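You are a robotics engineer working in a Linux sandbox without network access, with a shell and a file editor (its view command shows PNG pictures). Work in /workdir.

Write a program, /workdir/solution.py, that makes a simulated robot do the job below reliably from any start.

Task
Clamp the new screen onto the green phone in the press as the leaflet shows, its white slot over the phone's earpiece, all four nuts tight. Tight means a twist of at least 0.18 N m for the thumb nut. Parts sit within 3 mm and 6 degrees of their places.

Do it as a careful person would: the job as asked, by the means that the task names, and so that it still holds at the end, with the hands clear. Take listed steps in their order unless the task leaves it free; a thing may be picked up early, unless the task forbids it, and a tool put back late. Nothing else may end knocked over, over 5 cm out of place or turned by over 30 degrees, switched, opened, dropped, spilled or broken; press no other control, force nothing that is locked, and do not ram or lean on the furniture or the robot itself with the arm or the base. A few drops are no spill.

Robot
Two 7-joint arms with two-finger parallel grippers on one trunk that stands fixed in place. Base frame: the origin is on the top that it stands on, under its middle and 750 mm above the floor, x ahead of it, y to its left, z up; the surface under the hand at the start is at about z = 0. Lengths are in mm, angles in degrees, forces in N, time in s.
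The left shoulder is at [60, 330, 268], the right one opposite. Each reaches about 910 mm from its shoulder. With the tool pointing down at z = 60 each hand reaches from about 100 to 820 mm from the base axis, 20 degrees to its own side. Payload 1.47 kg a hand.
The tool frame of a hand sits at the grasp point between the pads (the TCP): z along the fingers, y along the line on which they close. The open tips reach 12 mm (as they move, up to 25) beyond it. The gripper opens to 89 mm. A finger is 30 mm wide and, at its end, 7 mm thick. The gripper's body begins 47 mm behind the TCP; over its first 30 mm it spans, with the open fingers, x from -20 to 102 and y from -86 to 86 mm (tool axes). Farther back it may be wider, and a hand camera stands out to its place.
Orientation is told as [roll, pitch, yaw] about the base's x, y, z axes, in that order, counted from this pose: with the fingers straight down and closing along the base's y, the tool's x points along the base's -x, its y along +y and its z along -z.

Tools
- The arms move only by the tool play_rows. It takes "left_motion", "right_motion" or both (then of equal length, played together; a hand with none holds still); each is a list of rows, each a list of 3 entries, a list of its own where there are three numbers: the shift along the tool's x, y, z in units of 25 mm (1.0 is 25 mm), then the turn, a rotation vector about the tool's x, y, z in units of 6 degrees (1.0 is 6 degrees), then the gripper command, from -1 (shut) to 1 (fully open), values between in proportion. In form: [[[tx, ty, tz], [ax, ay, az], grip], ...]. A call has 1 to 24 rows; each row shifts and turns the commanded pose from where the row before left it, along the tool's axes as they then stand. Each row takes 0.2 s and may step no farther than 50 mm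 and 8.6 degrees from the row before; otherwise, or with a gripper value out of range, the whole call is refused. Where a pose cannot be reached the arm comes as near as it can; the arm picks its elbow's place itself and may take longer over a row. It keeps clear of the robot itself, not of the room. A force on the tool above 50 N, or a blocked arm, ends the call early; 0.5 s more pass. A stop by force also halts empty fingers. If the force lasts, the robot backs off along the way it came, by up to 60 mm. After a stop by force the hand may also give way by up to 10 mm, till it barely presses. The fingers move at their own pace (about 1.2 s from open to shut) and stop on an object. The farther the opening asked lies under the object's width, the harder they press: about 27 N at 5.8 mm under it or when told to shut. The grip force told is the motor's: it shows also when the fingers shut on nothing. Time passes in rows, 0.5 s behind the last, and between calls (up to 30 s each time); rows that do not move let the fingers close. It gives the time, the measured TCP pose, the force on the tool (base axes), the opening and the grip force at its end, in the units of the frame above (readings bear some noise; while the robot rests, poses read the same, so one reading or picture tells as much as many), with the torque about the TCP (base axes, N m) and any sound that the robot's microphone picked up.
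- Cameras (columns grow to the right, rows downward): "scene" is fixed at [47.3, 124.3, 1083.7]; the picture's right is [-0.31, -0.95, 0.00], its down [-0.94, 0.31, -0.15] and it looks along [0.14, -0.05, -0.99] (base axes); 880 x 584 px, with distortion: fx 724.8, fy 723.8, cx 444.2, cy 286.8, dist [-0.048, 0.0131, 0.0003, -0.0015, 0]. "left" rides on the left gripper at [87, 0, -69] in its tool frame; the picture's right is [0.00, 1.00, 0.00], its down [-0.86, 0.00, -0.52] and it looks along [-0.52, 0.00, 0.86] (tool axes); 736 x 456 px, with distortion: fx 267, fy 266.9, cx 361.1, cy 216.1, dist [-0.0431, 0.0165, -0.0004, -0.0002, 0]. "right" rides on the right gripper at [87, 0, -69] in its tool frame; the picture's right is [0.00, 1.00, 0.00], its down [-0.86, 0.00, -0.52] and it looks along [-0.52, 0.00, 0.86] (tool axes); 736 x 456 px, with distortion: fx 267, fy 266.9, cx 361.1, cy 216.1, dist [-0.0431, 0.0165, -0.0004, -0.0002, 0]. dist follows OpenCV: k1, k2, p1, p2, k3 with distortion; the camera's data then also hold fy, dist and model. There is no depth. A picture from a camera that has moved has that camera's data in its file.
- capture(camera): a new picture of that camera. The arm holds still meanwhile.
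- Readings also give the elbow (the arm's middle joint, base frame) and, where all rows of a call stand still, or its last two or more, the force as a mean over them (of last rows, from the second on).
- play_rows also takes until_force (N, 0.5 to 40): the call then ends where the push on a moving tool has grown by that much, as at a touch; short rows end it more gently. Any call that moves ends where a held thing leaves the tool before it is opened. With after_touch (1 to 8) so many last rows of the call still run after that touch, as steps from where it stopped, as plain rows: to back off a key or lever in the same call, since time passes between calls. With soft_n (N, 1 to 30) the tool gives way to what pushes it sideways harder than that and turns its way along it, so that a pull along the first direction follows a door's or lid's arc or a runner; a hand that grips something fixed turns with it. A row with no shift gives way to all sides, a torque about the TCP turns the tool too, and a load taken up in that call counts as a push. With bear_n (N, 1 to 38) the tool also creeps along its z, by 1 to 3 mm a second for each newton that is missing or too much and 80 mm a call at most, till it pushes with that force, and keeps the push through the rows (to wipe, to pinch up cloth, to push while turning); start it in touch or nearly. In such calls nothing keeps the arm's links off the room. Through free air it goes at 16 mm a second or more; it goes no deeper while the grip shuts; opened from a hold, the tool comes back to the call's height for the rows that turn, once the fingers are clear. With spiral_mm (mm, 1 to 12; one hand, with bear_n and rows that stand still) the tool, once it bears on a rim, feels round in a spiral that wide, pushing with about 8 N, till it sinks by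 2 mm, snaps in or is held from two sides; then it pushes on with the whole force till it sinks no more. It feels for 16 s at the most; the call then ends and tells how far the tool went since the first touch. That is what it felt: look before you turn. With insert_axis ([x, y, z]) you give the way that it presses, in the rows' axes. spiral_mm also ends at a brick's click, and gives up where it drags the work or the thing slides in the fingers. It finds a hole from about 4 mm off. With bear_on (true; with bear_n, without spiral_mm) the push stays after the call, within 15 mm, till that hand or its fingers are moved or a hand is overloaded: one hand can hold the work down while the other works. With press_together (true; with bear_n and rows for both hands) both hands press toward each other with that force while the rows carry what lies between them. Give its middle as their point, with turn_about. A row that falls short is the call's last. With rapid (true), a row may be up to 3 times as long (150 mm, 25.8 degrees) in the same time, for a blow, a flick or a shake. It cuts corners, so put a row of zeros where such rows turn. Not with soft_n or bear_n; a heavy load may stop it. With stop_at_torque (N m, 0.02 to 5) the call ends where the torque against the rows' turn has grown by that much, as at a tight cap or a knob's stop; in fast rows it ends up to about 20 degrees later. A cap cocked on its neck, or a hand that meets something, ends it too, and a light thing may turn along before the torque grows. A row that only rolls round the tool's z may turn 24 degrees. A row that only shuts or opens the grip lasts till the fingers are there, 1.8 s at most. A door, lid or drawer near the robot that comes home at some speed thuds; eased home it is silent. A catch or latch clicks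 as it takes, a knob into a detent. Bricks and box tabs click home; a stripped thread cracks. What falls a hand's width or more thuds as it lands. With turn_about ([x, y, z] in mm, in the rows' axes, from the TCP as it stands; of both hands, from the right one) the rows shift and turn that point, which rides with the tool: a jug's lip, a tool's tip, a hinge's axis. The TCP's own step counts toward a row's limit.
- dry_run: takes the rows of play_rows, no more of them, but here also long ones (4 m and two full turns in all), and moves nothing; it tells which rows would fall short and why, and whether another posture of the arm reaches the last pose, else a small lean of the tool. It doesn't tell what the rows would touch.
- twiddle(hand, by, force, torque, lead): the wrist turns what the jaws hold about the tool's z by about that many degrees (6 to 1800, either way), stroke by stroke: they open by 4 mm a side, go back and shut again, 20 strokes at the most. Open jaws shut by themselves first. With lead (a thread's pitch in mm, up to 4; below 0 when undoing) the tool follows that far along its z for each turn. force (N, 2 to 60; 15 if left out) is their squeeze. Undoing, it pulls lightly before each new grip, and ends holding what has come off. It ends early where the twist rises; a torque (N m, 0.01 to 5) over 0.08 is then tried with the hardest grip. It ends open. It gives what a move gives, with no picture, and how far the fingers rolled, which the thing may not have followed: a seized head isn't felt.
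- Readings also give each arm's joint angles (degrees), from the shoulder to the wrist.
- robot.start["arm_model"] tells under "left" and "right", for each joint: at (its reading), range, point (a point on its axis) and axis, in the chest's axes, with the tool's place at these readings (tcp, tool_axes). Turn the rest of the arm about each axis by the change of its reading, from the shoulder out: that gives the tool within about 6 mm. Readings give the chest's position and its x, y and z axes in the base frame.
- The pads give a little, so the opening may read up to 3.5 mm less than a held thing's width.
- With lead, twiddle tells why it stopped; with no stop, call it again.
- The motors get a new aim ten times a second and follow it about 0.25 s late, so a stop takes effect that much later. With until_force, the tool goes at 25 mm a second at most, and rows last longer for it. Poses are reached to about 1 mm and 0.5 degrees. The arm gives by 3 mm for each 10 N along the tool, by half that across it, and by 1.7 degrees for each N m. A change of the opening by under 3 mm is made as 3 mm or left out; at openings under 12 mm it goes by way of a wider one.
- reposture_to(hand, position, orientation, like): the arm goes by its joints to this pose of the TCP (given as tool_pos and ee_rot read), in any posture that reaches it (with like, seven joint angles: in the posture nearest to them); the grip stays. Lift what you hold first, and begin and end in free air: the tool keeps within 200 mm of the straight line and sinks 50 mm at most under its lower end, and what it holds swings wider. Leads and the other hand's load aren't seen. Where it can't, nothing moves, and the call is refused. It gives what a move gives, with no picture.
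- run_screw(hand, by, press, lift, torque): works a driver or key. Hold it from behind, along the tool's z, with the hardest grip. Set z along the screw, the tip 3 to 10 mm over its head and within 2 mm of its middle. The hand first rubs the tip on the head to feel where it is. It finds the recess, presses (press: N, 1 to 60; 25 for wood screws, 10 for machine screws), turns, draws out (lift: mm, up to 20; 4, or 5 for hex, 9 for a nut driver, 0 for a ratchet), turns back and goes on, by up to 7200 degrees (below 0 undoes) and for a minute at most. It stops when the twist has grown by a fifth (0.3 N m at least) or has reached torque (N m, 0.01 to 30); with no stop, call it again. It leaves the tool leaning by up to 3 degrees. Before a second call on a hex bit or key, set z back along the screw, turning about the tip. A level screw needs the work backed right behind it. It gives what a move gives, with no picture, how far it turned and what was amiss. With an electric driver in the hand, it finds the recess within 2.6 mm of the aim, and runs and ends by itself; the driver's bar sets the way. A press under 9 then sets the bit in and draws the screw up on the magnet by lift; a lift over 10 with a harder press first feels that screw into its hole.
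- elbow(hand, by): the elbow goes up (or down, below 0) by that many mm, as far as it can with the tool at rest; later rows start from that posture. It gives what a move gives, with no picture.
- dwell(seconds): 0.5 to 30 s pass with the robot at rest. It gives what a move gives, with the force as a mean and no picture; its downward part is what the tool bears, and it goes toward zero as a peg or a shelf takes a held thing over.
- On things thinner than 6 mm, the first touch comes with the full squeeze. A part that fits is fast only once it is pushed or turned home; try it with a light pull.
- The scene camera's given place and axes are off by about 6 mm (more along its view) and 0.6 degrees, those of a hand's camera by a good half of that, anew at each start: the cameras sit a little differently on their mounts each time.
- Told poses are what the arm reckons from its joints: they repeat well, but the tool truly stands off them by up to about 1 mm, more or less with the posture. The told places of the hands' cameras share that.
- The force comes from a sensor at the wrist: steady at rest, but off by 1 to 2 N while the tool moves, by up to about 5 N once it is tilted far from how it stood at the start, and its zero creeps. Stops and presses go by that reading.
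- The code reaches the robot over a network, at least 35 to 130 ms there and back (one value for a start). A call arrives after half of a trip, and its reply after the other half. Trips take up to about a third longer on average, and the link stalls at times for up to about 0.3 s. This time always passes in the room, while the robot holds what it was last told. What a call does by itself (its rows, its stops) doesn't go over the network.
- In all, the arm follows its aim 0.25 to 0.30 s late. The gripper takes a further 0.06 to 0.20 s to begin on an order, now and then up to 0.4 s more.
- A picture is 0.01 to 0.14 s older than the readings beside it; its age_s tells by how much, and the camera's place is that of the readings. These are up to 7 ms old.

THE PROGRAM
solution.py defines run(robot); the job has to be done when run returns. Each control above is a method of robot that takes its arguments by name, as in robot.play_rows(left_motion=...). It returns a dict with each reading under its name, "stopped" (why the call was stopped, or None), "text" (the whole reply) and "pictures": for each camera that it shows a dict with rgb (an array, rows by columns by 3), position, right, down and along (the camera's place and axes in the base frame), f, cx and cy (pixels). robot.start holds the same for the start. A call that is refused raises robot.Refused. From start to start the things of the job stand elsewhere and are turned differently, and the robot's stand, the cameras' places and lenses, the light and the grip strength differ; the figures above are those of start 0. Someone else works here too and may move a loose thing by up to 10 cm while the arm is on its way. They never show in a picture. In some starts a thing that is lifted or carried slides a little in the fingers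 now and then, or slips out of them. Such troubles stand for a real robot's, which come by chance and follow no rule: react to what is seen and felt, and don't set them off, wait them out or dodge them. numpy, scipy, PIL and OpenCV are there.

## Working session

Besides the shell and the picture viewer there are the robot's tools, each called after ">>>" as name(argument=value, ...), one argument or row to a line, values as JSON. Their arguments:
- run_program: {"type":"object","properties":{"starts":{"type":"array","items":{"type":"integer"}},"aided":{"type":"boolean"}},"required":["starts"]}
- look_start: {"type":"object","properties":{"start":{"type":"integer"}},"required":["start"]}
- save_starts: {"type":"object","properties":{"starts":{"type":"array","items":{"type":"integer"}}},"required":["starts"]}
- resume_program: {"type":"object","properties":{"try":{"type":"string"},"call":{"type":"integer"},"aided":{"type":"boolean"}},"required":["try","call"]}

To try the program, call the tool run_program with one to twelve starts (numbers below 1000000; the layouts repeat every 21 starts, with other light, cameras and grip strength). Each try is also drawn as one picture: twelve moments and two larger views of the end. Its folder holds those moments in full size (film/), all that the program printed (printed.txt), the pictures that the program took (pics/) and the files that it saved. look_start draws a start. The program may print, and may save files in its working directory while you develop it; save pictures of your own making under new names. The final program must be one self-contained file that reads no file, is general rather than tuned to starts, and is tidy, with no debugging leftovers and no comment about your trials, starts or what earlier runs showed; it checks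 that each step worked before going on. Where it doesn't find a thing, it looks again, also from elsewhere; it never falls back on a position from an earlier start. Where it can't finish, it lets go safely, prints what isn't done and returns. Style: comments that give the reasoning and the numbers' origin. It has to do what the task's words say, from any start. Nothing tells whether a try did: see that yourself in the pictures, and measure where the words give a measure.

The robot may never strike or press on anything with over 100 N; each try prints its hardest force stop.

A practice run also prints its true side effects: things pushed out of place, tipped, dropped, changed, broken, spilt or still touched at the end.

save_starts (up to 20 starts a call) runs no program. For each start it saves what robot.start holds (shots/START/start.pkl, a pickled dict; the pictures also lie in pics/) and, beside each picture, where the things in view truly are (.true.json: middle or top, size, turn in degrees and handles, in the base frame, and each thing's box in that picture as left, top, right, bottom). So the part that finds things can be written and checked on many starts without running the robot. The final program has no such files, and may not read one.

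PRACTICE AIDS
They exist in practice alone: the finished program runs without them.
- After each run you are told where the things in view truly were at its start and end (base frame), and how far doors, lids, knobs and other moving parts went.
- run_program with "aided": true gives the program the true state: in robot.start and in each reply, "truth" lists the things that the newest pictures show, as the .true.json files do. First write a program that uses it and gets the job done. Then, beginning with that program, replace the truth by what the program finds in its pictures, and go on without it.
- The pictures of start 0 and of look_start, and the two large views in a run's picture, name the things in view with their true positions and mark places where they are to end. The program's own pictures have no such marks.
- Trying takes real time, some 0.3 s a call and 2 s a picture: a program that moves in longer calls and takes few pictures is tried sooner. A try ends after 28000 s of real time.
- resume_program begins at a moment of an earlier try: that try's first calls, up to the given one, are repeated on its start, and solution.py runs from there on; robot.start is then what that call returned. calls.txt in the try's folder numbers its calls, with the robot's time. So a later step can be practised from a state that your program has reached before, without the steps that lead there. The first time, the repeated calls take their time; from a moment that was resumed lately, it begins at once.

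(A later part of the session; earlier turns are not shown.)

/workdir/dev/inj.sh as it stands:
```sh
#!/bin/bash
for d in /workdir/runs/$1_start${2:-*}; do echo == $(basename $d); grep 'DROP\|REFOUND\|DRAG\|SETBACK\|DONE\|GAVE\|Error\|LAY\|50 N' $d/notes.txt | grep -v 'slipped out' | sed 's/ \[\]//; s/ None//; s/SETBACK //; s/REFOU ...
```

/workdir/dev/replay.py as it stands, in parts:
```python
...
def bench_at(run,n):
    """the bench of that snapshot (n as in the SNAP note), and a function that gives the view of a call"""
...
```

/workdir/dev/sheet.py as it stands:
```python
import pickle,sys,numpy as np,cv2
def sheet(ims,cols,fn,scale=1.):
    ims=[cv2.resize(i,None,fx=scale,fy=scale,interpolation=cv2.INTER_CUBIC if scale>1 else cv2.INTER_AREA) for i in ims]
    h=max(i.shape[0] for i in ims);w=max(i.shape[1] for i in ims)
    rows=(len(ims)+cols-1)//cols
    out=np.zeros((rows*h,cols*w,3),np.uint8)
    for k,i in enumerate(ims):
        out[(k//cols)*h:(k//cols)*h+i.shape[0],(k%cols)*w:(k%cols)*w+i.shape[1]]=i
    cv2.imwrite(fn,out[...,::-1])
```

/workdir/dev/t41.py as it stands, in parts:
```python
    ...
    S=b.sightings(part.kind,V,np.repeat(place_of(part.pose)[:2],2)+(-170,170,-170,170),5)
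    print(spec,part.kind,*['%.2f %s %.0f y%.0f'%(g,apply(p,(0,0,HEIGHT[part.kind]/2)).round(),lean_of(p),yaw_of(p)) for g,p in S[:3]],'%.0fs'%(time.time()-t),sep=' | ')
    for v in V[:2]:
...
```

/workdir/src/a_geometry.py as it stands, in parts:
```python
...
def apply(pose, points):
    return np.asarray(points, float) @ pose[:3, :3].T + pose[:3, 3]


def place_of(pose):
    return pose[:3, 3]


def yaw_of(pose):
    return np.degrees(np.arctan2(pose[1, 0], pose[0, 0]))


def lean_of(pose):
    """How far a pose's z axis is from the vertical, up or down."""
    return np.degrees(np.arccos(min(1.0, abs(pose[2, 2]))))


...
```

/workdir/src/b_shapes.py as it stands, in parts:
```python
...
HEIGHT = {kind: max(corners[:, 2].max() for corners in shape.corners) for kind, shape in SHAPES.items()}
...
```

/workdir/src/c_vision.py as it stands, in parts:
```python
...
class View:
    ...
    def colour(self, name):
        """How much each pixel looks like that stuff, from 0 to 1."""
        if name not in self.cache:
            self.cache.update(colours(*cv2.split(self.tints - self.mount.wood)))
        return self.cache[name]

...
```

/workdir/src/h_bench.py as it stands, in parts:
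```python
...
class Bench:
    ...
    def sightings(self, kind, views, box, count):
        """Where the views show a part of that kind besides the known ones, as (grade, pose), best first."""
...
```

View /tmp/v.png

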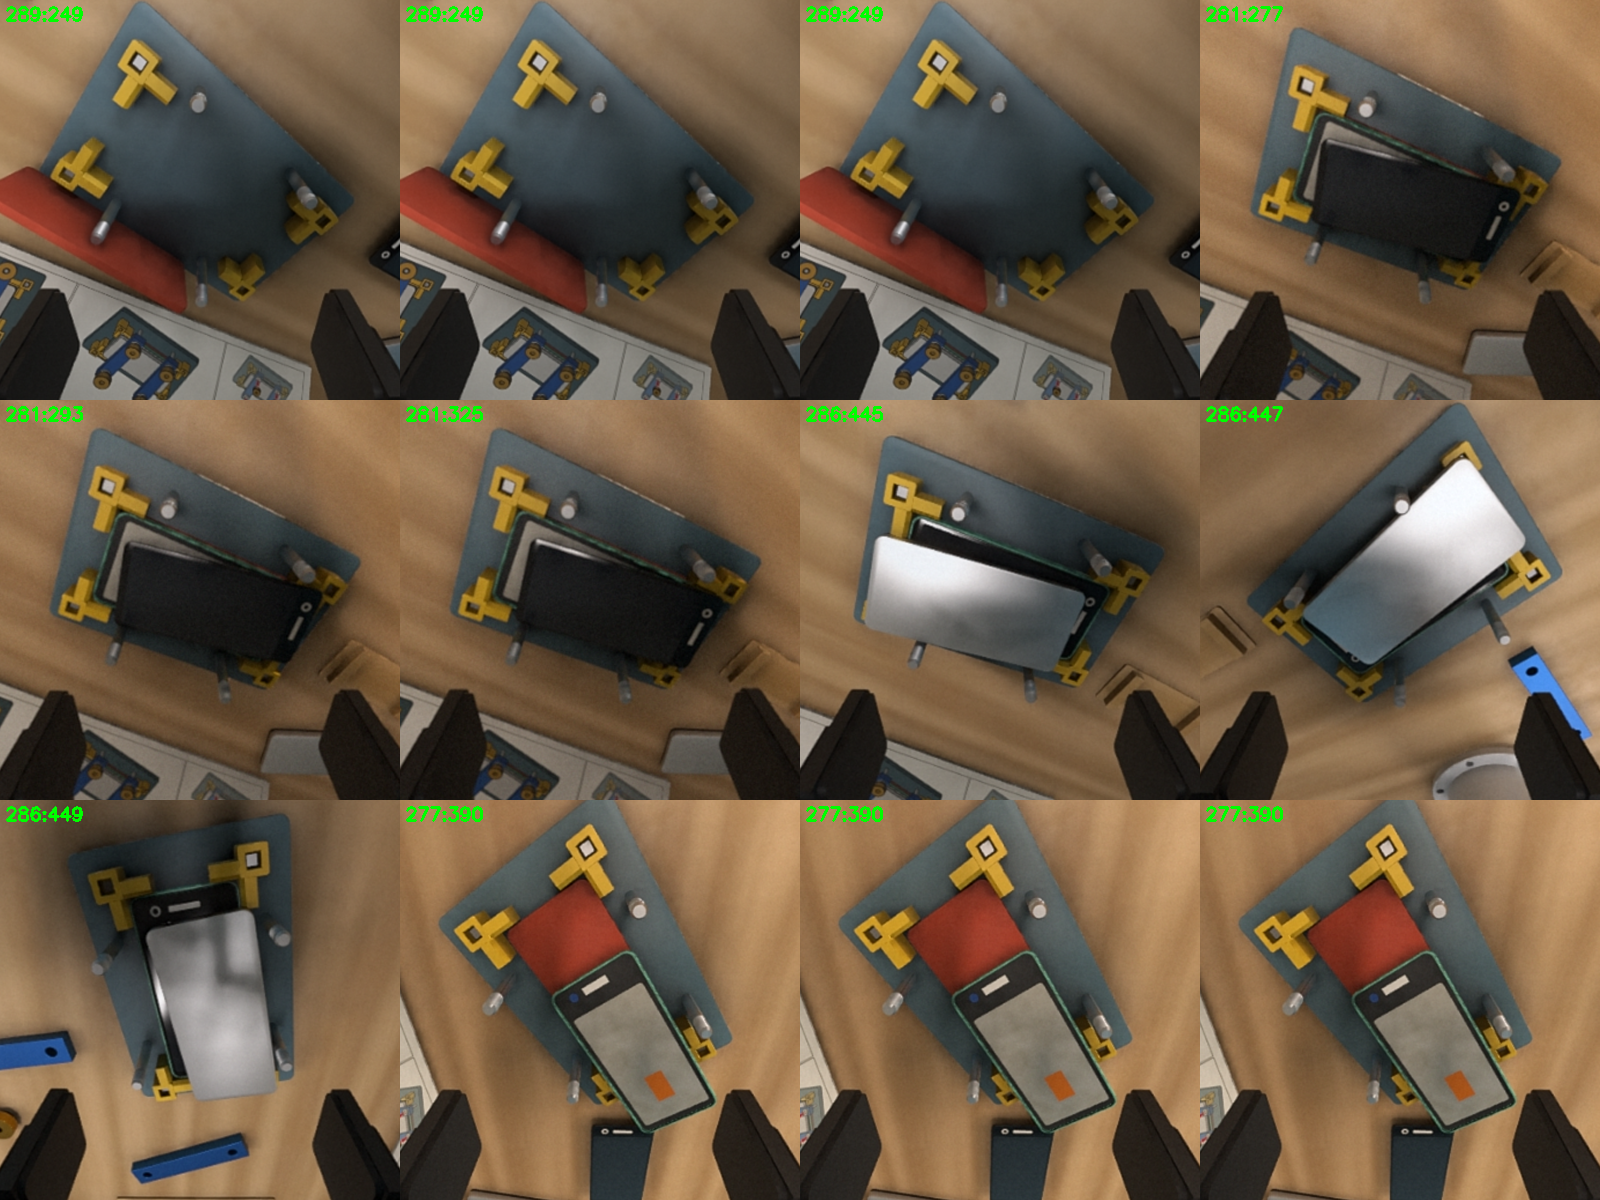

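```bash
cd /workdir/dev; export OMP_NUM_THREADS=1; rm -f /tmp/v.png; cat > t47.py <<'E'
from replay import *
import lib
ims=[]
for spec in sys.argv[1:]:
    run,n=spec.split(':');n=int(n);off=0
    b,view,R=bench_at(run,n);at=next(int(l.split()[0]) for l in open(R.dir+"/notes.txt") if l.split()[1:3]==["SNAP",str(n)]);V=[view(i) for i in range(at-off+1,min(at-off+16,len(R.log)+1)) if R.log[i-1][0]=="capture"][:3];part=b.lost[-1]
    keep=lib.spots
    def sp(image,*a,**k):
        r=keep(image,*a,**k);print(np.round(r,2).tolist());ims.append(cv2.resize((image[::-1,::-1]*255).astype(np.uint8),(400,400)));return r
    lib.spots=sp
    S=b.sightings(part.kind,V,np.repeat(place_of(part.pose)[:2],2)+(-170,170,-170,170),5);lib.spots=keep
    print(spec,*['%.2f %s %.0f y%.0f'%(g,apply(p,(0,0,HEIGHT[part.kind]/2)).round(),lean_of(p),yaw_of(p)) for g,p in S[:3]],sep=' | ')
    ims.append(cv2.resize((V[0].colour('sought')*255).astype(np.uint8)[:,140:596],(400,400)))
cv2.imwrite('/tmp/v.png',np.hstack(ims))
E
python3 t47.py 048_start277:387 048_start289:240
```

```text
[[0.51, 538.81, 524.04, 90.0], [0.51, 536.81, 524.04, 90.0], [0.51, 534.81, 524.04, 90.0], [0.51, 532.81, 524.04, 90.0], [0.48, 538.81, 284.04, 90.0]]
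048_start277:387 | 0.00 [368. 371.  26.] 0 y123
[]
048_start289:240 | 0.09 [396. 265.  15.] 0 y-98
```

View /tmp/v.png

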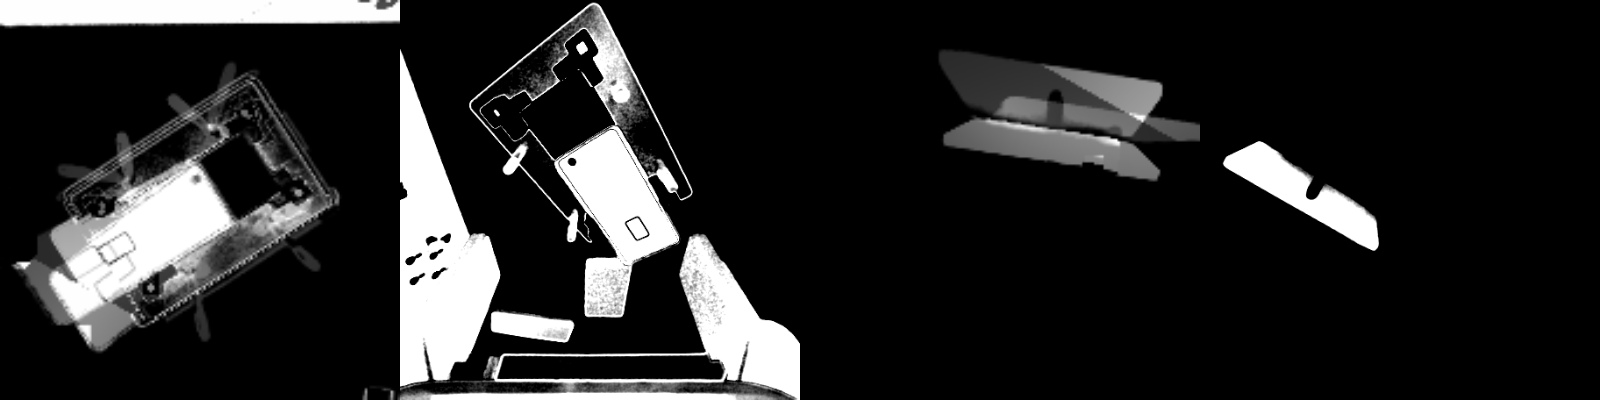

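```bash
cd /workdir && ls && wc -l src/*.py && cat src/h_bench.py
```

```text
__pycache__
bak
dev
pics
runs
shots
show_truth.py
solution.py
src
start0
   138 src/a_geometry.py
   188 src/b_shapes.py
   249 src/c_vision.py
   352 src/d_finding.py
   177 src/e_room.py
   292 src/f_arms.py
   310 src/g_plans.py
   282 src/h_bench.py
    94 src/i_planner.py
   207 src/j_errand.py
   250 src/k_job.py
  2539 total


# --------------------------------------------------------------------------------------
# The bench: what is where, as the hands' cameras show it.
# --------------------------------------------------------------------------------------

KIT = {'press': 1, 'stop': 4, 'pad': 1, 'phone': 1, 'screen': 1, 'plate': 1, 'bar': 2, 'washer': 4, 'nut': 4}
ROUND = range(0, 360, 30)
# The leaflet's steps in their order. Each seat is (x, y, z, the yaws that are right) on the press;
# each z is the one before plus that part's height, the screen lying sunk in the phone's rim.
SEATS = {
    'stop': [(*peg, BASE_TOP, (90 * k,)) for k, peg in enumerate(PEGS)],
    'pad': [(0, 0, BASE_TOP, (0, 180))],
    'phone': [(0, 0, 20.0, (0, 180))],
    'screen': [(0, 0, 26.0, (0, 180))],
    'plate': [(0, 0, 28.0, (0, 180))],
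    'bar': [(x, 0, 38.0, (90, 270)) for x in (40, -40)],
    'washer': [(*stud, 50.0, ROUND) for stud in STUDS],
    'nut': [(*stud, 54.0, ROUND) for stud in STUDS],
}
# Where the cameras look straight down from for a survey, as (x, y, the tool's yaw), 420 mm up.
# Together they show all that the arms reach, most of it from three sides or more.
SURVEY = {'right': ((330, -20, -90), (380, -330, -90), (300, -170, 180), (370, -170, 0)),
          'left': ((330, 20, 90), (380, 330, 90), (300, 560, 180), (330, 200, 180), (370, 500, 0))}


def overhead(x, y, yaw, z):
    """The tool's pose that has its camera look straight down from that place."""
    return upright(x, y, yaw, z) @ DOWN @ turn(y=31) @ shift(*-place_of(CAMERA))


class Bench:
    def __init__(self, robot):
        readings = dict(robot.start)
        self.arms = [Arm(robot, side, readings) for side in ('right', 'left')]
        for arm, other in zip(self.arms, self.arms[::-1]):
            # From the other arm's shoulder and elbow, which bulge, the robot keeps some 35 mm more.
            arm.strangers = np.r_[POLE, np.c_[other.links.balls(other.rest_posture)[0], RADII + 35 * (np.arange(len(RADII)) > 2)]]
        feet = [(FOOT, shift(*column)) for column in COLUMNS]
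        self.fixed = self.own_body = stamp(np.zeros(CELLS.shape[:2], np.float32), [(MAST, np.eye(4)), *feet])
        self.foreign = np.full_like(self.fixed, TALL)
        self.parts, self.lost, self.unseen, self.press = [], [], (), None
        self.supports, self.rail_yaw, self.surveys = {}, 0.0, 0

    def heights(self, *without):
        return stamp(self.fixed, [*self.supports.values(), *self.others(*without)])

    def room(self, *without):
        return Room(self.heights(*without))

    def others(self, *parts):
        return [part.thing for part in self.parts if part not in parts]

    def seated(self, kind):
        return [part for part in self.parts if part.kind == kind and part.seat is not None]

    def loose(self, kind):
        return [part for part in self.parts if part.kind == kind and part.seat is None]

    def goals(self, kind):
        """The free seats of a kind, as (seat, pose) for every pose in which a part is right there."""
        if kind == 'screen':
            # It goes into the phone's rim; the slot and the earpiece are both at their part's +x end.
            return [(0, raised(phone.pose, SEATS['screen'][0][2] - SEATS['phone'][0][2])) for phone in self.seated('phone')]
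        taken = [part.seat for part in self.seated(kind)]
        return [(seat, self.press.pose @ upright(x, y, yaw, z)) for seat, (x, y, z, yaws) in enumerate(SEATS[kind])
                for yaw in yaws if seat not in taken]

    def use(self, arm):
        """Gets the other arm out of this one's way."""
        for other in self.arms:
            if other is not arm:
                other.park(self.room())

    def seat_of(self, kind, pose):
        """The free seat that a part at this pose sits in, by the task's 3 mm and 6 degrees; or None."""
        for seat, goal in self.goals(kind):
            x, y, z, *tilt, yaw = untwist(inverse(goal) @ pose)
            if (np.hypot(x, y) < 3 and -2.5 < z < 2.5 + THREAD * (kind == 'nut') and norm(tilt) < 4
                    and abs(yaw) < (16 if kind in ('washer', 'nut') else 6)):
                return seat
        return None

    def goal_under(self, part):
        """The goal that a part of the stack lies askew over, on the stops and between the studs; or None."""
        for _, goal in self.goals(part.kind) if part.kind in STACK else ():
            x, y, _, *tilt, yaw = untwist(inverse(goal) @ part.pose)
            if abs(x) < 45 and abs(y) < 17 and part.pose[2, 3] < ENTRY[part.kind] + 5 and norm(tilt) < 20 and abs(yaw) < 20:
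                return goal
        return None

    def survey_views(self):
        """Views of the whole table; each survey takes them from somewhat other places than the one before."""
        room, views, offset = self.room(), [], 40 * (self.surveys % 3)
        self.surveys += 1
        for arm in sorted(self.arms, key=lambda arm: arm.parked):
            self.use(arm)
            arm.set_opening(OPEN)
            goals = [overhead(x + offset / 2, y - offset * arm.outward, yaw, 420) for x, y, yaw in SURVEY[arm.side]]
            for goal, posture in zip(goals, arm.links.postures(goals, arm.strangers)[0]):
                with contextlib.suppress(OutOfReach):
                    arm.travel(goal, posture, room)
                    views.append(arm.look())
        return views

    def look_around(self, point, arms=None, height=150):
        """Views of a place from three sides, by the arm that gets nearest to being straight over it."""
        room, offers = self.room(), []
        shifts = lattice((-60, 0, 60, 120), (-120, -60, 0, 60, 120), (0, 70, 190))
        for arm in arms or self.arms:
            stations = []
            for side in (0, 120, 240):
                tools = np.array([upright(point[0] + x, point[1] + y, side + yaw, height + z) @ DOWN
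                                  for x, y, z in shifts for yaw in (-30, 30)])
                # A view may be taken from farther off, so it needn't come as near to the other arm as a grasp may.
                postures, strains = arm.links.postures(tools, arm.strangers + (0, 0, 0, 25))
                costs = np.where(room.clearance(tools, OPEN) > 30, 2 * strains, np.inf)
                costs += norm(tools[:, :3, 3] - (*point[:2], height)) / 25
                stations.append((costs.min(), tools[costs.argmin()], postures[costs.argmin()]))
            offers.append((sum(min(cost, 100) for cost, _, _ in stations) + 2 * arm.parked, arm, stations))
        _, arm, stations = min(offers, key=lambda offer: offer[0])
        self.use(arm)
        arm.set_opening(OPEN)
        views = []
        for cost, tool, posture in sorted(stations, key=lambda station: station[2][6]):
            with contextlib.suppress(OutOfReach):
                if cost < np.inf:
                    arm.travel(tool, posture, room)
                    views.append(arm.look())
        return views

    def first_survey(self):
        """Finds the kit and calibrates the cameras on it."""
        for arm in self.arms:
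            arm.attempt(at_least(arm.aim, TALL + 75))
        views, mounts = [], [arm.mount for arm in self.arms]
        for _ in range(2):
            views += self.survey_views()
            for mount in mounts:
                learn_wood(mount, [view for view in views if view.mount is mount])
            # The large parts show even through uncalibrated cameras, and calibrate them for the small ones.
            large = choose(candidates(('press', 'pad', 'phone', 'screen', 'plate', 'bar'), views), KIT)
            calibrate(mounts, views, large, (8, 6, 4, 3, 2, 1.5))
            found = calibrate(mounts, views, choose(candidates(KIT, views), KIT), (3, 2, 1.5))
            note('FOUND', len(found))
            if len(found) == sum(KIT.values()):
                break
        self.parts = [Part(kind, pose) for kind, pose in found]
        self.unseen = [kind for kind in KIT if len(self.loose(kind)) < KIT[kind]]
        if not self.loose('press'):
            raise Setback('the press base is nowhere to be seen')
        self.press = self.loose('press')[0]
        self.map_table(views)
        # From far off, a camera's place can't well be told from its tilt; close views of the press settle that.
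        for arm in sorted(self.arms, key=lambda arm: arm.parked):
            views += self.look_around(place_of(self.press.pose), [arm], 115)
        for part, (_, pose) in zip(self.parts, calibrate(mounts, views, found, (8, 6, 4, 3, 2, 1.5))):
            part.pose = pose

    def map_table(self, views=()):
        """Maps all that stands on the table besides the kit."""
        # The stand and the rail are wood themselves; they are known by what lies on them, and remembered.
        for screen in (part for part in self.loose('screen') if on_support('screen', part.pose)):
            self.supports.setdefault('stand', (STAND, raised(screen.pose, -screen.pose[2, 3])))
        washers = np.array([place_of(part.pose) for part in self.loose('washer') if on_support('washer', part.pose)])
        if len(washers) > 1 and 'rail' not in self.supports:
            along = np.linalg.svd(washers - washers.mean(0))[2][0]
            self.rail_yaw = np.degrees(np.arctan2(along[1], along[0]))
            self.supports['rail'] = RAIL, upright(*washers.mean(0)[:2], self.rail_yaw)
        if views:
            # What a later survey shows more than the first is only a part that isn't where it was.
            self.foreign = np.minimum(self.foreign, carve(views, self.others()))
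        self.fixed = np.where(self.own_body > 0, self.own_body, wall_up(open_ends(lean_leaflets(wary(self.foreign, self.others())))))

    def lose(self, part):
        """Notes that a part is somewhere near its pose, and has to be searched for."""
        self.parts.remove(part)
        self.lost.append(part)

    def sightings(self, kind, views, box, count):
        """Where the views show a part of that kind besides the known ones, as (grade, pose), best first."""
        name, others = COLOUR[kind], self.others()
        press = [part.thing for part in self.parts if part is self.press or part.seat is not None]
        alike = [part.thing for part in self.parts if COLOUR[part.kind] == name and (part.seat is None or name != 'grey')]
        for view in views:
            view.seek_colour(kind, press)
        # It lies on the table or on something known, but not on a peg or a stud.
        tops = stamp(np.zeros_like(self.fixed), others)
        ground = sample(ndimage.grey_opening(tops, 7), cells_of(grid(box, CELL))[..., ::-1], smooth=cv2.INTER_NEAREST)
        top = top_view(views, ['sought'], box, CELL, ground + HEIGHT[kind] / 2, alike)['sought']
        found = []
        for _, x, y, yaw in spots(top, 1 - top, box, CELL, SIZES[name], count):
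            near = norm(CELLS[..., :2] - (x, y)) < WIDTH[kind] / 2
            # What stood there besides the kit from the first is another's, unless the first survey missed a part.
            if near.any() and np.median(self.foreign[near & (self.own_body == 0)].tolist() or 0) < (STUD_TOP if kind in self.unseen else 1):
                levels = np.percentile(tops[near], (10, 50, 90), method='nearest').round(1)
                levels = {*levels, *(level for level in LEVELS.get(kind, ()) if level > levels[0])}
                found.append(fit_fallen(kind, [upright(x, y, yaw, level) for level in sorted(levels)], views, others, alike))
        for _, goal in {seat: (seat, goal) for seat, goal in self.goals(kind)}.values():
            for lift in (0, 4, 8) if kind in ('washer', 'nut') else (0,):
                pose, edges = fit_facing(kind, raised(goal, lift), best_views(views, goal), others, (1, 1, 2, 0, 0, 2))
                found.append((0.9 * edges * credit(kind, pose, best_views(views, goal), others), pose))
        note('sightings', *(np.r_[grade, place_of(pose), lean_of(pose) * np.sign(pose[2, 2])] for grade, pose in sorted(found, key=lambda entry: -entry[0])[:3]))
        return sorted(found, key=lambda entry: -entry[0])

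    def look_for(self, part, point):
        """Whether a lost part is found round that point. Of a part that is there, 0.6 to 0.9 of the
        edges show in their places; of one that isn't, up to 0.3 by chance."""
        for _ in range(2):
            box = np.repeat(point[:2], 2) + (-170, 170, -170, 170)
            views = self.look_around(point)
            grade, pose = next(iter(self.sightings(part.kind, views, box, 5) if views else ()), (0, None))
            if not 0.25 < grade < 0.65 or norm(place_of(pose)[:2] - point[:2]) < 50:
                break
            point = place_of(pose)
        if grade > 0.5:
            part.pose, part.seat, part.fast = pose, self.seat_of(part.kind, pose), False
            self.parts.append(part)
            note('REFOUND', part.kind, place_of(pose), np.degrees(np.arccos(pose[2, 2])), part.seat, grade, truth(self.arms[self.arms[0].parked], part.kind, place_of(pose)))
            self.check_neighbours(part, views)
        return grade > 0.5

    def check_neighbours(self, fallen, views):
        """A part that falls may knock the loose ones near it aside."""
        for part in [part for part in self.parts if part not in (fallen, self.press) and part.seat is None]:
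            sights = [Sight(view, *part.thing, self.others(part)) for view in views]
            if norm(place_of(part.pose) - place_of(fallen.pose)) < 130 and max(sight.share for sight in sights) > 0.4:
                agree = fit_edges(part.kind, part.pose, views, self.others(part), (1, 1, 0, 0, 0, 1))[1]
                note('neighbour', part.kind, agree)
                if agree < 0.45:
                    self.lose(part)

    def search(self, part):
        """Finds a part again: round where it was last, if that is known, and then all over the table."""
        if part.pose is not None and self.look_for(part, place_of(part.pose)):
            return self.map_table()
        views = self.survey_views()
        for grade, pose in self.sightings(part.kind, views, TABLE, 10)[:3]:
            if grade > 0.05 and self.look_for(part, place_of(pose)):
                return self.map_table(views)
        raise Setback(f'a {part.kind} is nowhere to be seen')

    def follow(self, part, view, whole=False):
        """Measures a part anew in a close view, and makes sure that it is still there. Close by the fingers and
        in their shade fewer of its edges show; which way round it lies can only be told from the whole of it."""
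        spin = 0 if part.kind in ('nut', 'washer') and lean_of(part.pose) < 4 else 3
        pose, agree = fit_edges(part.kind, part.pose, [view], self.others(part), (2, 2, 0, 0, 0, spin), CLOSE)
        facing = heading(part.kind, pose, [view]) if whole else 0
        note('follow', untwist(inverse(part.pose) @ pose)[[0, 1, 5]], agree, facing)
        if agree < (0.45 if whole else 0.33) or apart(pose, part.pose)[0] > 6 or facing < -1:
            raise Setback(f'the {part.kind} is not where it was')
        part.pose = pose

    def move_press(self, pose):
        motion = pose @ inverse(self.press.pose)
        for part in self.parts:
            if part is self.press or part.seat is not None:
                part.pose = motion @ part.pose

    def follow_press(self, view):
        """Measures the press anew, by its own edges and by those of the stops, which sit on it without play."""
        before = self.press.pose
        members = [(part, inverse(before) @ part.pose) for part in (self.press, *self.seated('stop'))]
        sights = [Sight(view, SHAPES[part.kind], part.pose, self.others(part)) for part, _ in members]
        pose = before @ twist(adjust(sights, lambda x: [(before @ twist(x) @ place, None) for _, place in members],
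                                     (2, 2, 0.7, 0, 0, 1.5), CLOSE))
        agree = np.average([agreement([sight], pose @ place) for sight, (_, place) in zip(sights, members)],
                           weights=[len(sight.points) + 1e-6 for sight in sights])
        note('press', untwist(inverse(before) @ pose)[[0, 1, 5]], pose[2, 3], agree)
        if agree < 0.25:
            raise PressMoved('the press is not where it was')
        # The press stands on the table: what it seems to be off that is an error of distance along the view.
        along = view.pose[:3, 2]
        self.move_press(frame(-pose[2, 3] * along / along[2]) @ pose)

    def find_press(self):
        """Finds the press again, with all that sits on it. Its two ends are alike."""
        before = self.press.pose
        box = np.repeat(place_of(before)[:2], 2) + (-250, 250, -250, 250)
        for grade, _, pose in candidates(('press',), self.look_around(place_of(before), height=220), box)[:1]:
            note('PRESS', grade, place_of(pose))
            self.move_press(min((pose, pose @ turn(z=180)), key=lambda pose: apart(pose, before)[1]))
```

```bash
cd /workdir && cat src/d_finding.py
```

```text
# --------------------------------------------------------------------------------------
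# Finding parts: colour gives places, silhouettes give the rough pose, edges the fine one.
# --------------------------------------------------------------------------------------

COLOUR = {'press': 'teal', 'stop': 'yellow', 'pad': 'red', 'phone': 'grey', 'screen': 'grey',
          'plate': 'grey', 'bar': 'blue', 'washer': 'white', 'nut': 'yellow'}
# The screen lies on a stand and the washers on a rail, unless they have fallen; all else lies on the table.
LEVELS = {'screen': (12.0, 0.0), 'washer': (10.0, 0.0)}
# The part of the table that the arms reach, as (x from, x to, y from, y to).
TABLE = (-40.0, 740.0, -680.0, 780.0)
# The search for edges narrows through so many pixels; in a close view a mm is two or three of them.
FAR, CLOSE = (3, 2, 1.5, 1.5), (6, 4, 3, 2, 1.5, 1.5)


def grid(box, step, z=0.0):
    x, y = np.meshgrid(np.arange(box[0], box[1], step), np.arange(box[2], box[3], step), indexing='ij')
    return np.dstack([x, y, np.full(x.shape, z)])


def learn_wood(mount, views):
    """Most of the table in front of the robot is bare, so the median tint there is the wood's."""
    points = grid((0, 470, -450, 550), 10)
    tints = []
    for view in views:
        pixels = view.pixels(points)
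        tints.append(sample(view.tints, pixels)[sample(view.open_view, pixels) > 0.99])
    mount.wood = np.median(np.concatenate(tints), 0).astype(np.float32)


def top_view(views, names, box, step, z, masks=()):
    """The colours at the height z as seen from above. Near and steep views count most; glare, the
    arms and all that is far off that height show elsewhere in each view and are outvoted."""
    points = grid(box, step, z)
    total, sums = 1e-12, dict.fromkeys(names, 0.0)
    for view in views:
        pixels, ray = view.pixels(points), place_of(view.pose) - points
        weight = sample(view.open_view * (1 - view.cover(masks)), pixels) * (ray[..., 2] / norm(ray)) ** 2 / norm(ray) ** 2
        total = total + weight
        for name in names:
            sums[name] = sums[name] + weight * sample(view.colour(name), pixels)
    return {name: (sums[name] / total).astype(np.float32) for name in names}


def spots(image, wood, box, step, size, count, rim=6.0):
    """The best places, as (merit, x, y, yaw), for a patch of that size with wood round it.

    The size is a length and a width, or a diameter.
    """
    half = int((np.hypot(*np.resize(size, 2)) / 2 + rim) / step) + 2
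    x, y = np.mgrid[-half:half + 1, -half:half + 1] * step
    yaws = range(0, 180, 5) if len(size) == 2 else (0,)
    merits = []
    for yaw in np.radians(yaws):
        along, across = x * np.cos(yaw) + y * np.sin(yaw), y * np.cos(yaw) - x * np.sin(yaw)
        out = (np.maximum(abs(along) - size[0] / 2, abs(across) - size[1] / 2) if len(size) == 2
               else np.hypot(x, y) - size[0] / 2)
        inside, around = out < -1, (out > 1.5) & (out < 1.5 + rim)
        # Other things round it count half as much against it as its own colour does.
        merits.append(cv2.filter2D(image, -1, inside / inside.sum())
                      - cv2.filter2D((image + 1 - wood) / 2, -1, around / around.sum()))
    best, which = np.max(merits, 0), np.argmax(merits, 0)
    peaks = np.argwhere((best == ndimage.maximum_filter(best, int(1.5 * min(size) / step))) & (best > 0.25))
    found = [(best[i, j], box[0] + i * step, box[2] + j * step, yaws[which[i, j]]) for i, j in peaks]
    return sorted(found, reverse=True)[:count]


class Silhouette:
    """Tells for many poses of a part how well its outline covers its colour in one view."""

    def __init__(self, view, kind, colour, pose, others=(), room=20.0):
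        self.view, self.camera, self.shape = view, view.pose, SHAPES[kind]
        self.corners = np.concatenate(self.shape.corners)
        self.cuts = np.cumsum([len(corners) for corners in self.shape.corners])[:-1]
        near = apply(pose, self.corners)[:, None] + room * np.r_[np.eye(3), -np.eye(3)]
        pixels = view.pixels(near).reshape(-1, 2)
        self.origin, far = pixels.min(0).clip(-300, 1000), pixels.max(0).clip(-300, 1000)
        # Some 100 pixels across are enough for a rough pose, and keep the search quick.
        self.step = max(0.7, (far - self.origin).max() / 110)
        patch = self.origin + grid((0, far[1] - self.origin[1] + 1, 0, far[0] - self.origin[0] + 1),
                                   self.step)[..., 1::-1]
        shown = view.open_view * (1 - view.cover(others)) if others else view.open_view
        self.shown = sample(shown, patch)
        self.votes = self.shown * (2 * sample(view.colour(colour), patch) - 1)
        self.area = max(self.mask(pose).sum(), 1)

    def mask(self, pose):
        mask = np.zeros(self.votes.shape, np.uint8)
        pixels = (self.view.pixels(apply(pose, self.corners), self.camera) - self.origin) / self.step
        for piece in np.split(pixels, self.cuts):
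            fill(mask, piece)
        return mask

    def merit(self, pose):
        return self.votes[self.mask(pose) > 0].sum() / self.area

    def match(self, pose):
        """The share of the part's colour inside its outline less that just outside: 1 at best."""
        mask = self.mask(pose)
        around = cv2.dilate(mask, np.ones((7, 7), np.uint8)) > cv2.dilate(mask, np.ones((3, 3), np.uint8))
        inside, outside = (self.votes[where].sum() / max(self.shown[where].sum(), 1) for where in (mask > 0, around))
        return (inside - outside) / 2


def climb(merit, pose, steps, halvings=3):
    """Improves a pose by trying the given steps (each a twist, in its own axes) to and fro."""
    best, steps = merit(pose), np.array(steps, float)
    for _ in range(halvings):
        for _ in range(8):
            before = best
            for step in np.r_[steps, -steps]:
                value = merit(pose @ twist(step))
                if value > best:
                    best, pose = value, pose @ twist(step)
            if best == before:
                break
        steps = steps / 2
    return best, pose


def best_views(views, pose, count=4):
    """The views that show a place nearest and most from above."""
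    point = place_of(pose)
    showing = [view for view in views if sample(view.open_view, view.pixels(point)[None, None])[0, 0] > 0.5]
    return sorted(showing, key=lambda view: norm(place_of(view.pose) - point))[:count]


def fit_edges(kind, pose, views, others=(), spread=(3, 3, 0, 0, 0, 4), reaches=FAR):
    """The pose near the given one that the edges ask for, and how well they agree with it."""
    sights = [Sight(view, SHAPES[kind], pose, others) for view in views]
    pose = nudged(pose, adjust(sights, lambda x: [(nudged(pose, x), None)] * len(sights), spread, reaches))
    return pose, agreement(sights, pose)


def fit_facing(kind, pose, views, others=(), spread=(3, 3, 0, 0, 0, 4), reaches=FAR):
    """Like fit_edges, but also tells a pose from its twin, which takes a fitted pose."""
    pose, edges = fit_edges(kind, pose, views, others, spread, reaches)
    return fit_edges(kind, pose @ TWINS[kind], views, others, spread) if heading(kind, pose, views) < 0 else (pose, edges)


def fit_hopping(kind, pose, views, others, spread, hops):
    """Like fit_facing, for a rough pose that a neighbour of the same colour may have drawn aside. The fit would
    then settle on the wrong ones of a part's parallel edges, so it looks farther, and from 5 mm to each side."""
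    best = fit_facing(kind, pose, views, others, spread)
    for _ in range(hops):
        if best[1] < 0.7:
            hopped = [fit_facing(kind, shift(*hop) @ best[0], views, others, spread) for hop in 5 * unit(disc(1, sides=6))]
            best = max(best, fit_facing(kind, best[0], views, others, spread, CLOSE), *hopped, key=lambda fit: fit[1])
    return best


def credit(kind, pose, views, others):
    """How far a fit's agreement is to be believed, from 0 to 1. Not at all if the part would be all but
    hidden, if it would lie inside the table or the press, if its face looks wrong, or if edges show that
    it would hide: the bare phone has the screen's outline."""
    points = apply(pose, SHAPES[kind].edges[:, :3])
    depth = max(-points[:, 2].min(), *(shape.depth(apply(inverse(place), points)) for shape, place in others
                                       if shape is SHAPES['press'] or place[2, 3] > BASE_TOP - 1))
    own = [Sight(view, SHAPES[kind], pose, others) for view in views]
    through = [hit for k, (shape, place) in enumerate(others) if apart(place, pose)[0] < 200 for hit in hits(
        [Sight(view, shape, place, others[:k] + others[k + 1:], (SHAPES[kind], pose)) for view in views], place)]
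    face = face_match(kind, pose, views) if COLOUR[kind] == 'grey' else 1
    # A few hidden edges may happen to run along the part's own.
    showing = sum(through) / (len(through) + 5 + sum(len(sight.points) for sight in own) / 6)
    return (ramp(max((sight.share for sight in own), default=0), 0.2, 0.45) * ramp(depth, 5, 3)
            * ramp(showing, 0.55, 0.3) * ramp(face, 0.1, 0.4))


def fit_lying(kind, pose, views, others=(), any_yaw=False):
    """Fits a part that lies level near `pose`; gives its pose and a grade from 0 to 1."""
    views = best_views(views, pose)
    if not views:
        return pose, 0.0
    outlines = [Silhouette(view, kind, COLOUR[kind], pose, others) for view in views]

    def merit(pose):
        return sum(outline.merit(pose) for outline in outlines)

    middle = shift(-5, -5) if kind == 'stop' else np.eye(4)
    seeds = [pose]
    if any_yaw and kind == 'stop':
        seeds = sorted((pose @ turn(z=yaw) @ inverse(middle) for yaw in range(0, 360, 20)), key=merit)[-4:]
    steps = [(3, 0, 0, 0, 0, 0), (0, 3, 0, 0, 0, 0)]
    if kind not in ('nut', 'washer'):
        steps.append((0, 0, 0, 0, 0, 10 if kind == 'stop' else 3))
    pose = max((climb(merit, seed, steps) for seed in seeds), key=lambda pair: pair[0])[1]
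    # Until the cameras are calibrated, their pictures disagree by more than edges can bridge.
    if views[0].mount.known:
        pose, edges = fit_facing(kind, pose, views, others)
    else:
        pose, edges = pose @ TWINS[kind] if heading(kind, pose, views) < 0 else pose, 1.0
    colour = np.mean([outline.match(pose) for outline in outlines])
    return pose, max(colour, 0) ** 2 * edges


def patch_means(views, image, pose, outline, z):
    """The mean of image(view) over the middle of an oblong on a part, for each view that shows it."""
    spread = np.linspace(0.2, 0.8, 5)
    low, high = outline.min(0), outline.max(0)
    points = apply(pose, at_height(low + (high - low) * list(itertools.product(spread, spread)), z))
    means = []
    for view in views:
        pixels = view.pixels(points)[None]
        shown = sample(view.open_view, pixels) * (unit(place_of(view.pose) - points[12]) @ pose[:3, 2] > 0.2)
        means.append((sample(image(view), pixels) * shown).sum() / shown.sum() if shown.mean() > 0.6 else np.nan)
    return np.array(means)


def face_match(kind, pose, views):
    """How much the upper face looks like that kind's, from 0 to 1."""
    def share(name, outline, pick=np.median):
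        means = patch_means(views, lambda view: view.colour(name), pose, outline, HEIGHT[kind])
        return pick(means[means >= 0]) if (means >= 0).any() else 0.0

    if kind == 'phone':
        return max(share('orange', BATTERY), share('dark', oblong(4, 50, at=(49.5, 0)))) * share('light', PANEL)
    if kind == 'plate':
        return min(share('light', oblong(16, 50, at=(x, 0))) for x in (-56, -32, 0, 32, 56)) ** 2
    # Glass glares in some views, but not in all.
    return share('dark', oblong(100, 50), max)


def strip_mark(kind, pose, views):
    """The phone's earpiece and the screen's slot are pale strips on black at the part's +x end. This is
    by how much such a strip stands out from both of its sides, as a logarithm of the light."""
    middle, *sides = (np.log(0.004 + patch_means(views, lambda view: view.light[..., 1].copy(), pose,
                                                 oblong(1.5, 18, at=(x, 0)), HEIGHT[kind]))
                      for x in (57.8, 52.0, 63.0))
    rise = middle - np.maximum(*sides)
    return max([0.0, *rise[rise == rise]])


def chamfer_mark(kind, pose, views):
    """How well the inner edges of a stop's arms lie in their places, from 0 to 10. The chamfer
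    shifts them by a mm or two, which only close views show."""
    marks = []
    for view in (view for view in views if norm(place_of(view.pose) - place_of(pose)) < 330):
        fitted = fit_edges(kind, pose, [view], (), (1, 1, 0, 0, 0, 1.5))[0]
        sight = Sight(view, SHAPES[kind], fitted)
        if len(sight.points):
            sight.seek(fitted, None, 2.5)
            inner = (sight.points[:, :2] < -5).all(1) & (abs(sight.ways[:, 2]) < 0.5) & (sight.weight > 0)
            marks.extend((np.exp(-(sight.misses(fitted, None) / 0.7) ** 2) * sight.weight)[inner])
    return 10 * sum(marks) / (len(marks) + 5)


# Wrong ways round in which a part has the same outline: end for end, or a stop on its head.
TWINS = {'phone': turn(z=180), 'screen': turn(z=180), 'stop': shift(z=HEIGHT['stop']) @ turn(z=90) @ turn(x=180)}


def heading(kind, pose, views):
    """About 3 if the views show the part in this pose, about -3 if in its twin, and 0 if they don't tell."""
    mark = chamfer_mark if kind == 'stop' else strip_mark
    return mark(kind, pose, views) - mark(kind, pose @ TWINS[kind], views) if kind in TWINS else 0.0


SIZES = {'teal': (190, 130), 'red': (132, 62), 'grey': (132, 62), 'blue': (124, 24), 'yellow': (27,), 'white': (20,)}


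def candidates(kinds, views, box=TABLE, others=(), step=2.0):
    """All places in the box that look like one of these kinds, as (grade, kind, pose), best first."""
    names = {COLOUR[kind] for kind in kinds}
    top = top_view(views, names | {'wood'}, box, step, 9.0)
    found = []
    for name in names:
        for _, x, y, yaw in spots(top[name], top['wood'], box, step, SIZES[name], 12 if len(SIZES[name]) == 1 else 6):
            rivals = []
            for kind, level in ((kind, level) for kind in COLOUR if COLOUR[kind] == name for level in LEVELS.get(kind, (0,))):
                pose, grade = fit_lying(kind, upright(x, y, yaw, level), views, others, True)
                if name == 'grey':
                    grade *= face_match(kind, pose, best_views(views, pose))
                rivals.append((grade, kind, pose))
            found.append(max(rivals, key=lambda rival: rival[0]))
    return sorted((entry for entry in found if entry[1] in kinds), key=lambda entry: -entry[0])


def choose(found, wanted, standing=(), least=0.15):
    """The best candidates, as many of each kind as `wanted` says, and none on another or on a standing thing."""
    chosen = []
    for grade, kind, pose in sorted(found, key=lambda entry: entry[1] != 'press'):
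        above = place_of(pose)[None] * (1, 1, 0)
        if (grade > least and sum(kind == taken for taken, _ in chosen) < wanted[kind] and not hidden_by(
                [*standing, *((SHAPES[k], p) for k, p in chosen)], above[0] + (0, 0, 500), above + (0, 0, 0.5)).any()):
            chosen.append((kind, pose))
    return chosen


# The directions, in a part's own axes, that can point up once it has tumbled and come to rest: the faces of
# its hull that have its weight over them. The other parts are too flat to stay on anything but a face,
# unless they lean on the studs.
LEANING = ((0, 0, 1), (0, 0.7, 1), (0, 1.7, 1), (0.5, 0, 1))
RESTS = {'nut': ((0, 0, 1), (0, 0, -1), (1, 0, 0), (1, 0, 1)),
         'stop': ((0, 0, 1), (0, 0, -1), (1, 0, 0), (0, 1, 0), (-1, 0, 0), (0, -1, 0), (1, 1, 0), (-16, 7, 0), (7, -16, 0))}


def fit_fallen(kind, places, views, others, alike):
    """Fits a part that may have fallen, as (grade, pose): it lies at one of the places in any attitude, or
    is propped up near them. `alike` are those of the other things that have its colour."""
    views = best_views(views, places[0])
    leaning = any(shape is SHAPES['press'] and norm(place_of(pose) - place_of(places[0])) < 150 for shape, pose in others)
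    outlines = [Silhouette(view, kind, 'sought', places[0], alike, 70 if leaning and kind in FLAT else 30) for view in views]

    def merit(pose):
        return sum(outline.merit(pose) for outline in outlines)

    rough, steps = [], np.diag((3, 3, 3, 8, 8, 8) if kind in RESTS else (3, 3, 3, 6, 3, 3))
    for place, rest in itertools.product(places, (lying(kind, up) for up in RESTS.get(kind, LEANING if leaning else LEANING[:1]))):
        def merit_at(place, rest=rest):
            return merit(place @ rest)
        seeds = sorted((place @ turn(z=yaw) for yaw in range(0, 360, 20)), key=merit_at)[-4:]
        value, seed = max((climb(merit_at, seed, steps[[0, 1, 5]]) for seed in seeds), key=lambda pair: pair[0])
        rough.append((value, seed @ rest))
    fits, corners = [], np.concatenate(SHAPES[kind].corners)
    for rank, (_, pose) in enumerate(sorted(rough, key=lambda pair: -pair[0])[:6]):
        level, level_edges = fit_hopping(kind, pose, views, others, (3, 3, 0, 0, 0, 4), 2 * (rank == 0))
        free, free_edges = fit_hopping(kind, climb(merit, pose, steps)[1], views, others, (3, 3, 3, 6, 6, 4), 2 * (rank == 0))
        # With all six numbers free a fit is less sure, so it has to be clearly different and better.
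        same = abs(apply(free, corners) - apply(level, corners))[:, 2].max() < 2.5
        fits += [(level_edges, level), (0.9 * free_edges * (not same), free)]
    return max(((edges * credit(kind, pose, views, others), pose) for edges, pose in sorted(fits, key=lambda fit: -fit[0])[:4]),
               key=lambda fit: fit[0])


def calibrate(mounts, views, things, reaches):
    """Fits the cameras' mounts and the places of things, each a (kind, pose), to all views at once.

    The spreads are those of the robot's description: a camera sits some mm and a third of a
    degree off its told place, more along its view, and an arm stands off by up to a millimetre.
    Pictures can't tell an arm's height from its camera's place along the view, so that is taken as told.
    """
    sights = [(k, Sight(view, SHAPES[kind], pose)) for k, (kind, pose) in enumerate(things)
              for view in views if view.within(view.pixels(place_of(pose)))]
    sights = [(k, sight) for k, sight in sights if sight.share > 0.6]
    first = 9 * len(mounts)

    def state(x):
        return ({mount: (mount.arm @ shift(*x[9 * i + 6:9 * i + 9]), mount.camera @ twist(x[9 * i:9 * i + 6]))
                 for i, mount in enumerate(mounts)},
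                [pose @ upright(*x[first + 3 * k:first + 3 * k + 3]) for k, (_, pose) in enumerate(things)])

    def poses(x):
        fitted, places = state(x)
        cameras = {view: fitted[view.mount][0] @ view.told @ fitted[view.mount][1] for view in views}
        return [(places[k], cameras[sight.view]) for k, sight in sights]

    spread = [4, 4, 7, 0.5, 0.5, 0.5, 0.7, 0.7, 0] * len(mounts) + [5, 5, 5] * len(things)
    fitted, places = state(adjust([sight for _, sight in sights], poses, spread, reaches))
    for mount in mounts:
        mount.arm, mount.camera = fitted[mount]
        mount.known = True
    return [(kind, pose) for (kind, _), pose in zip(things, places)]
```

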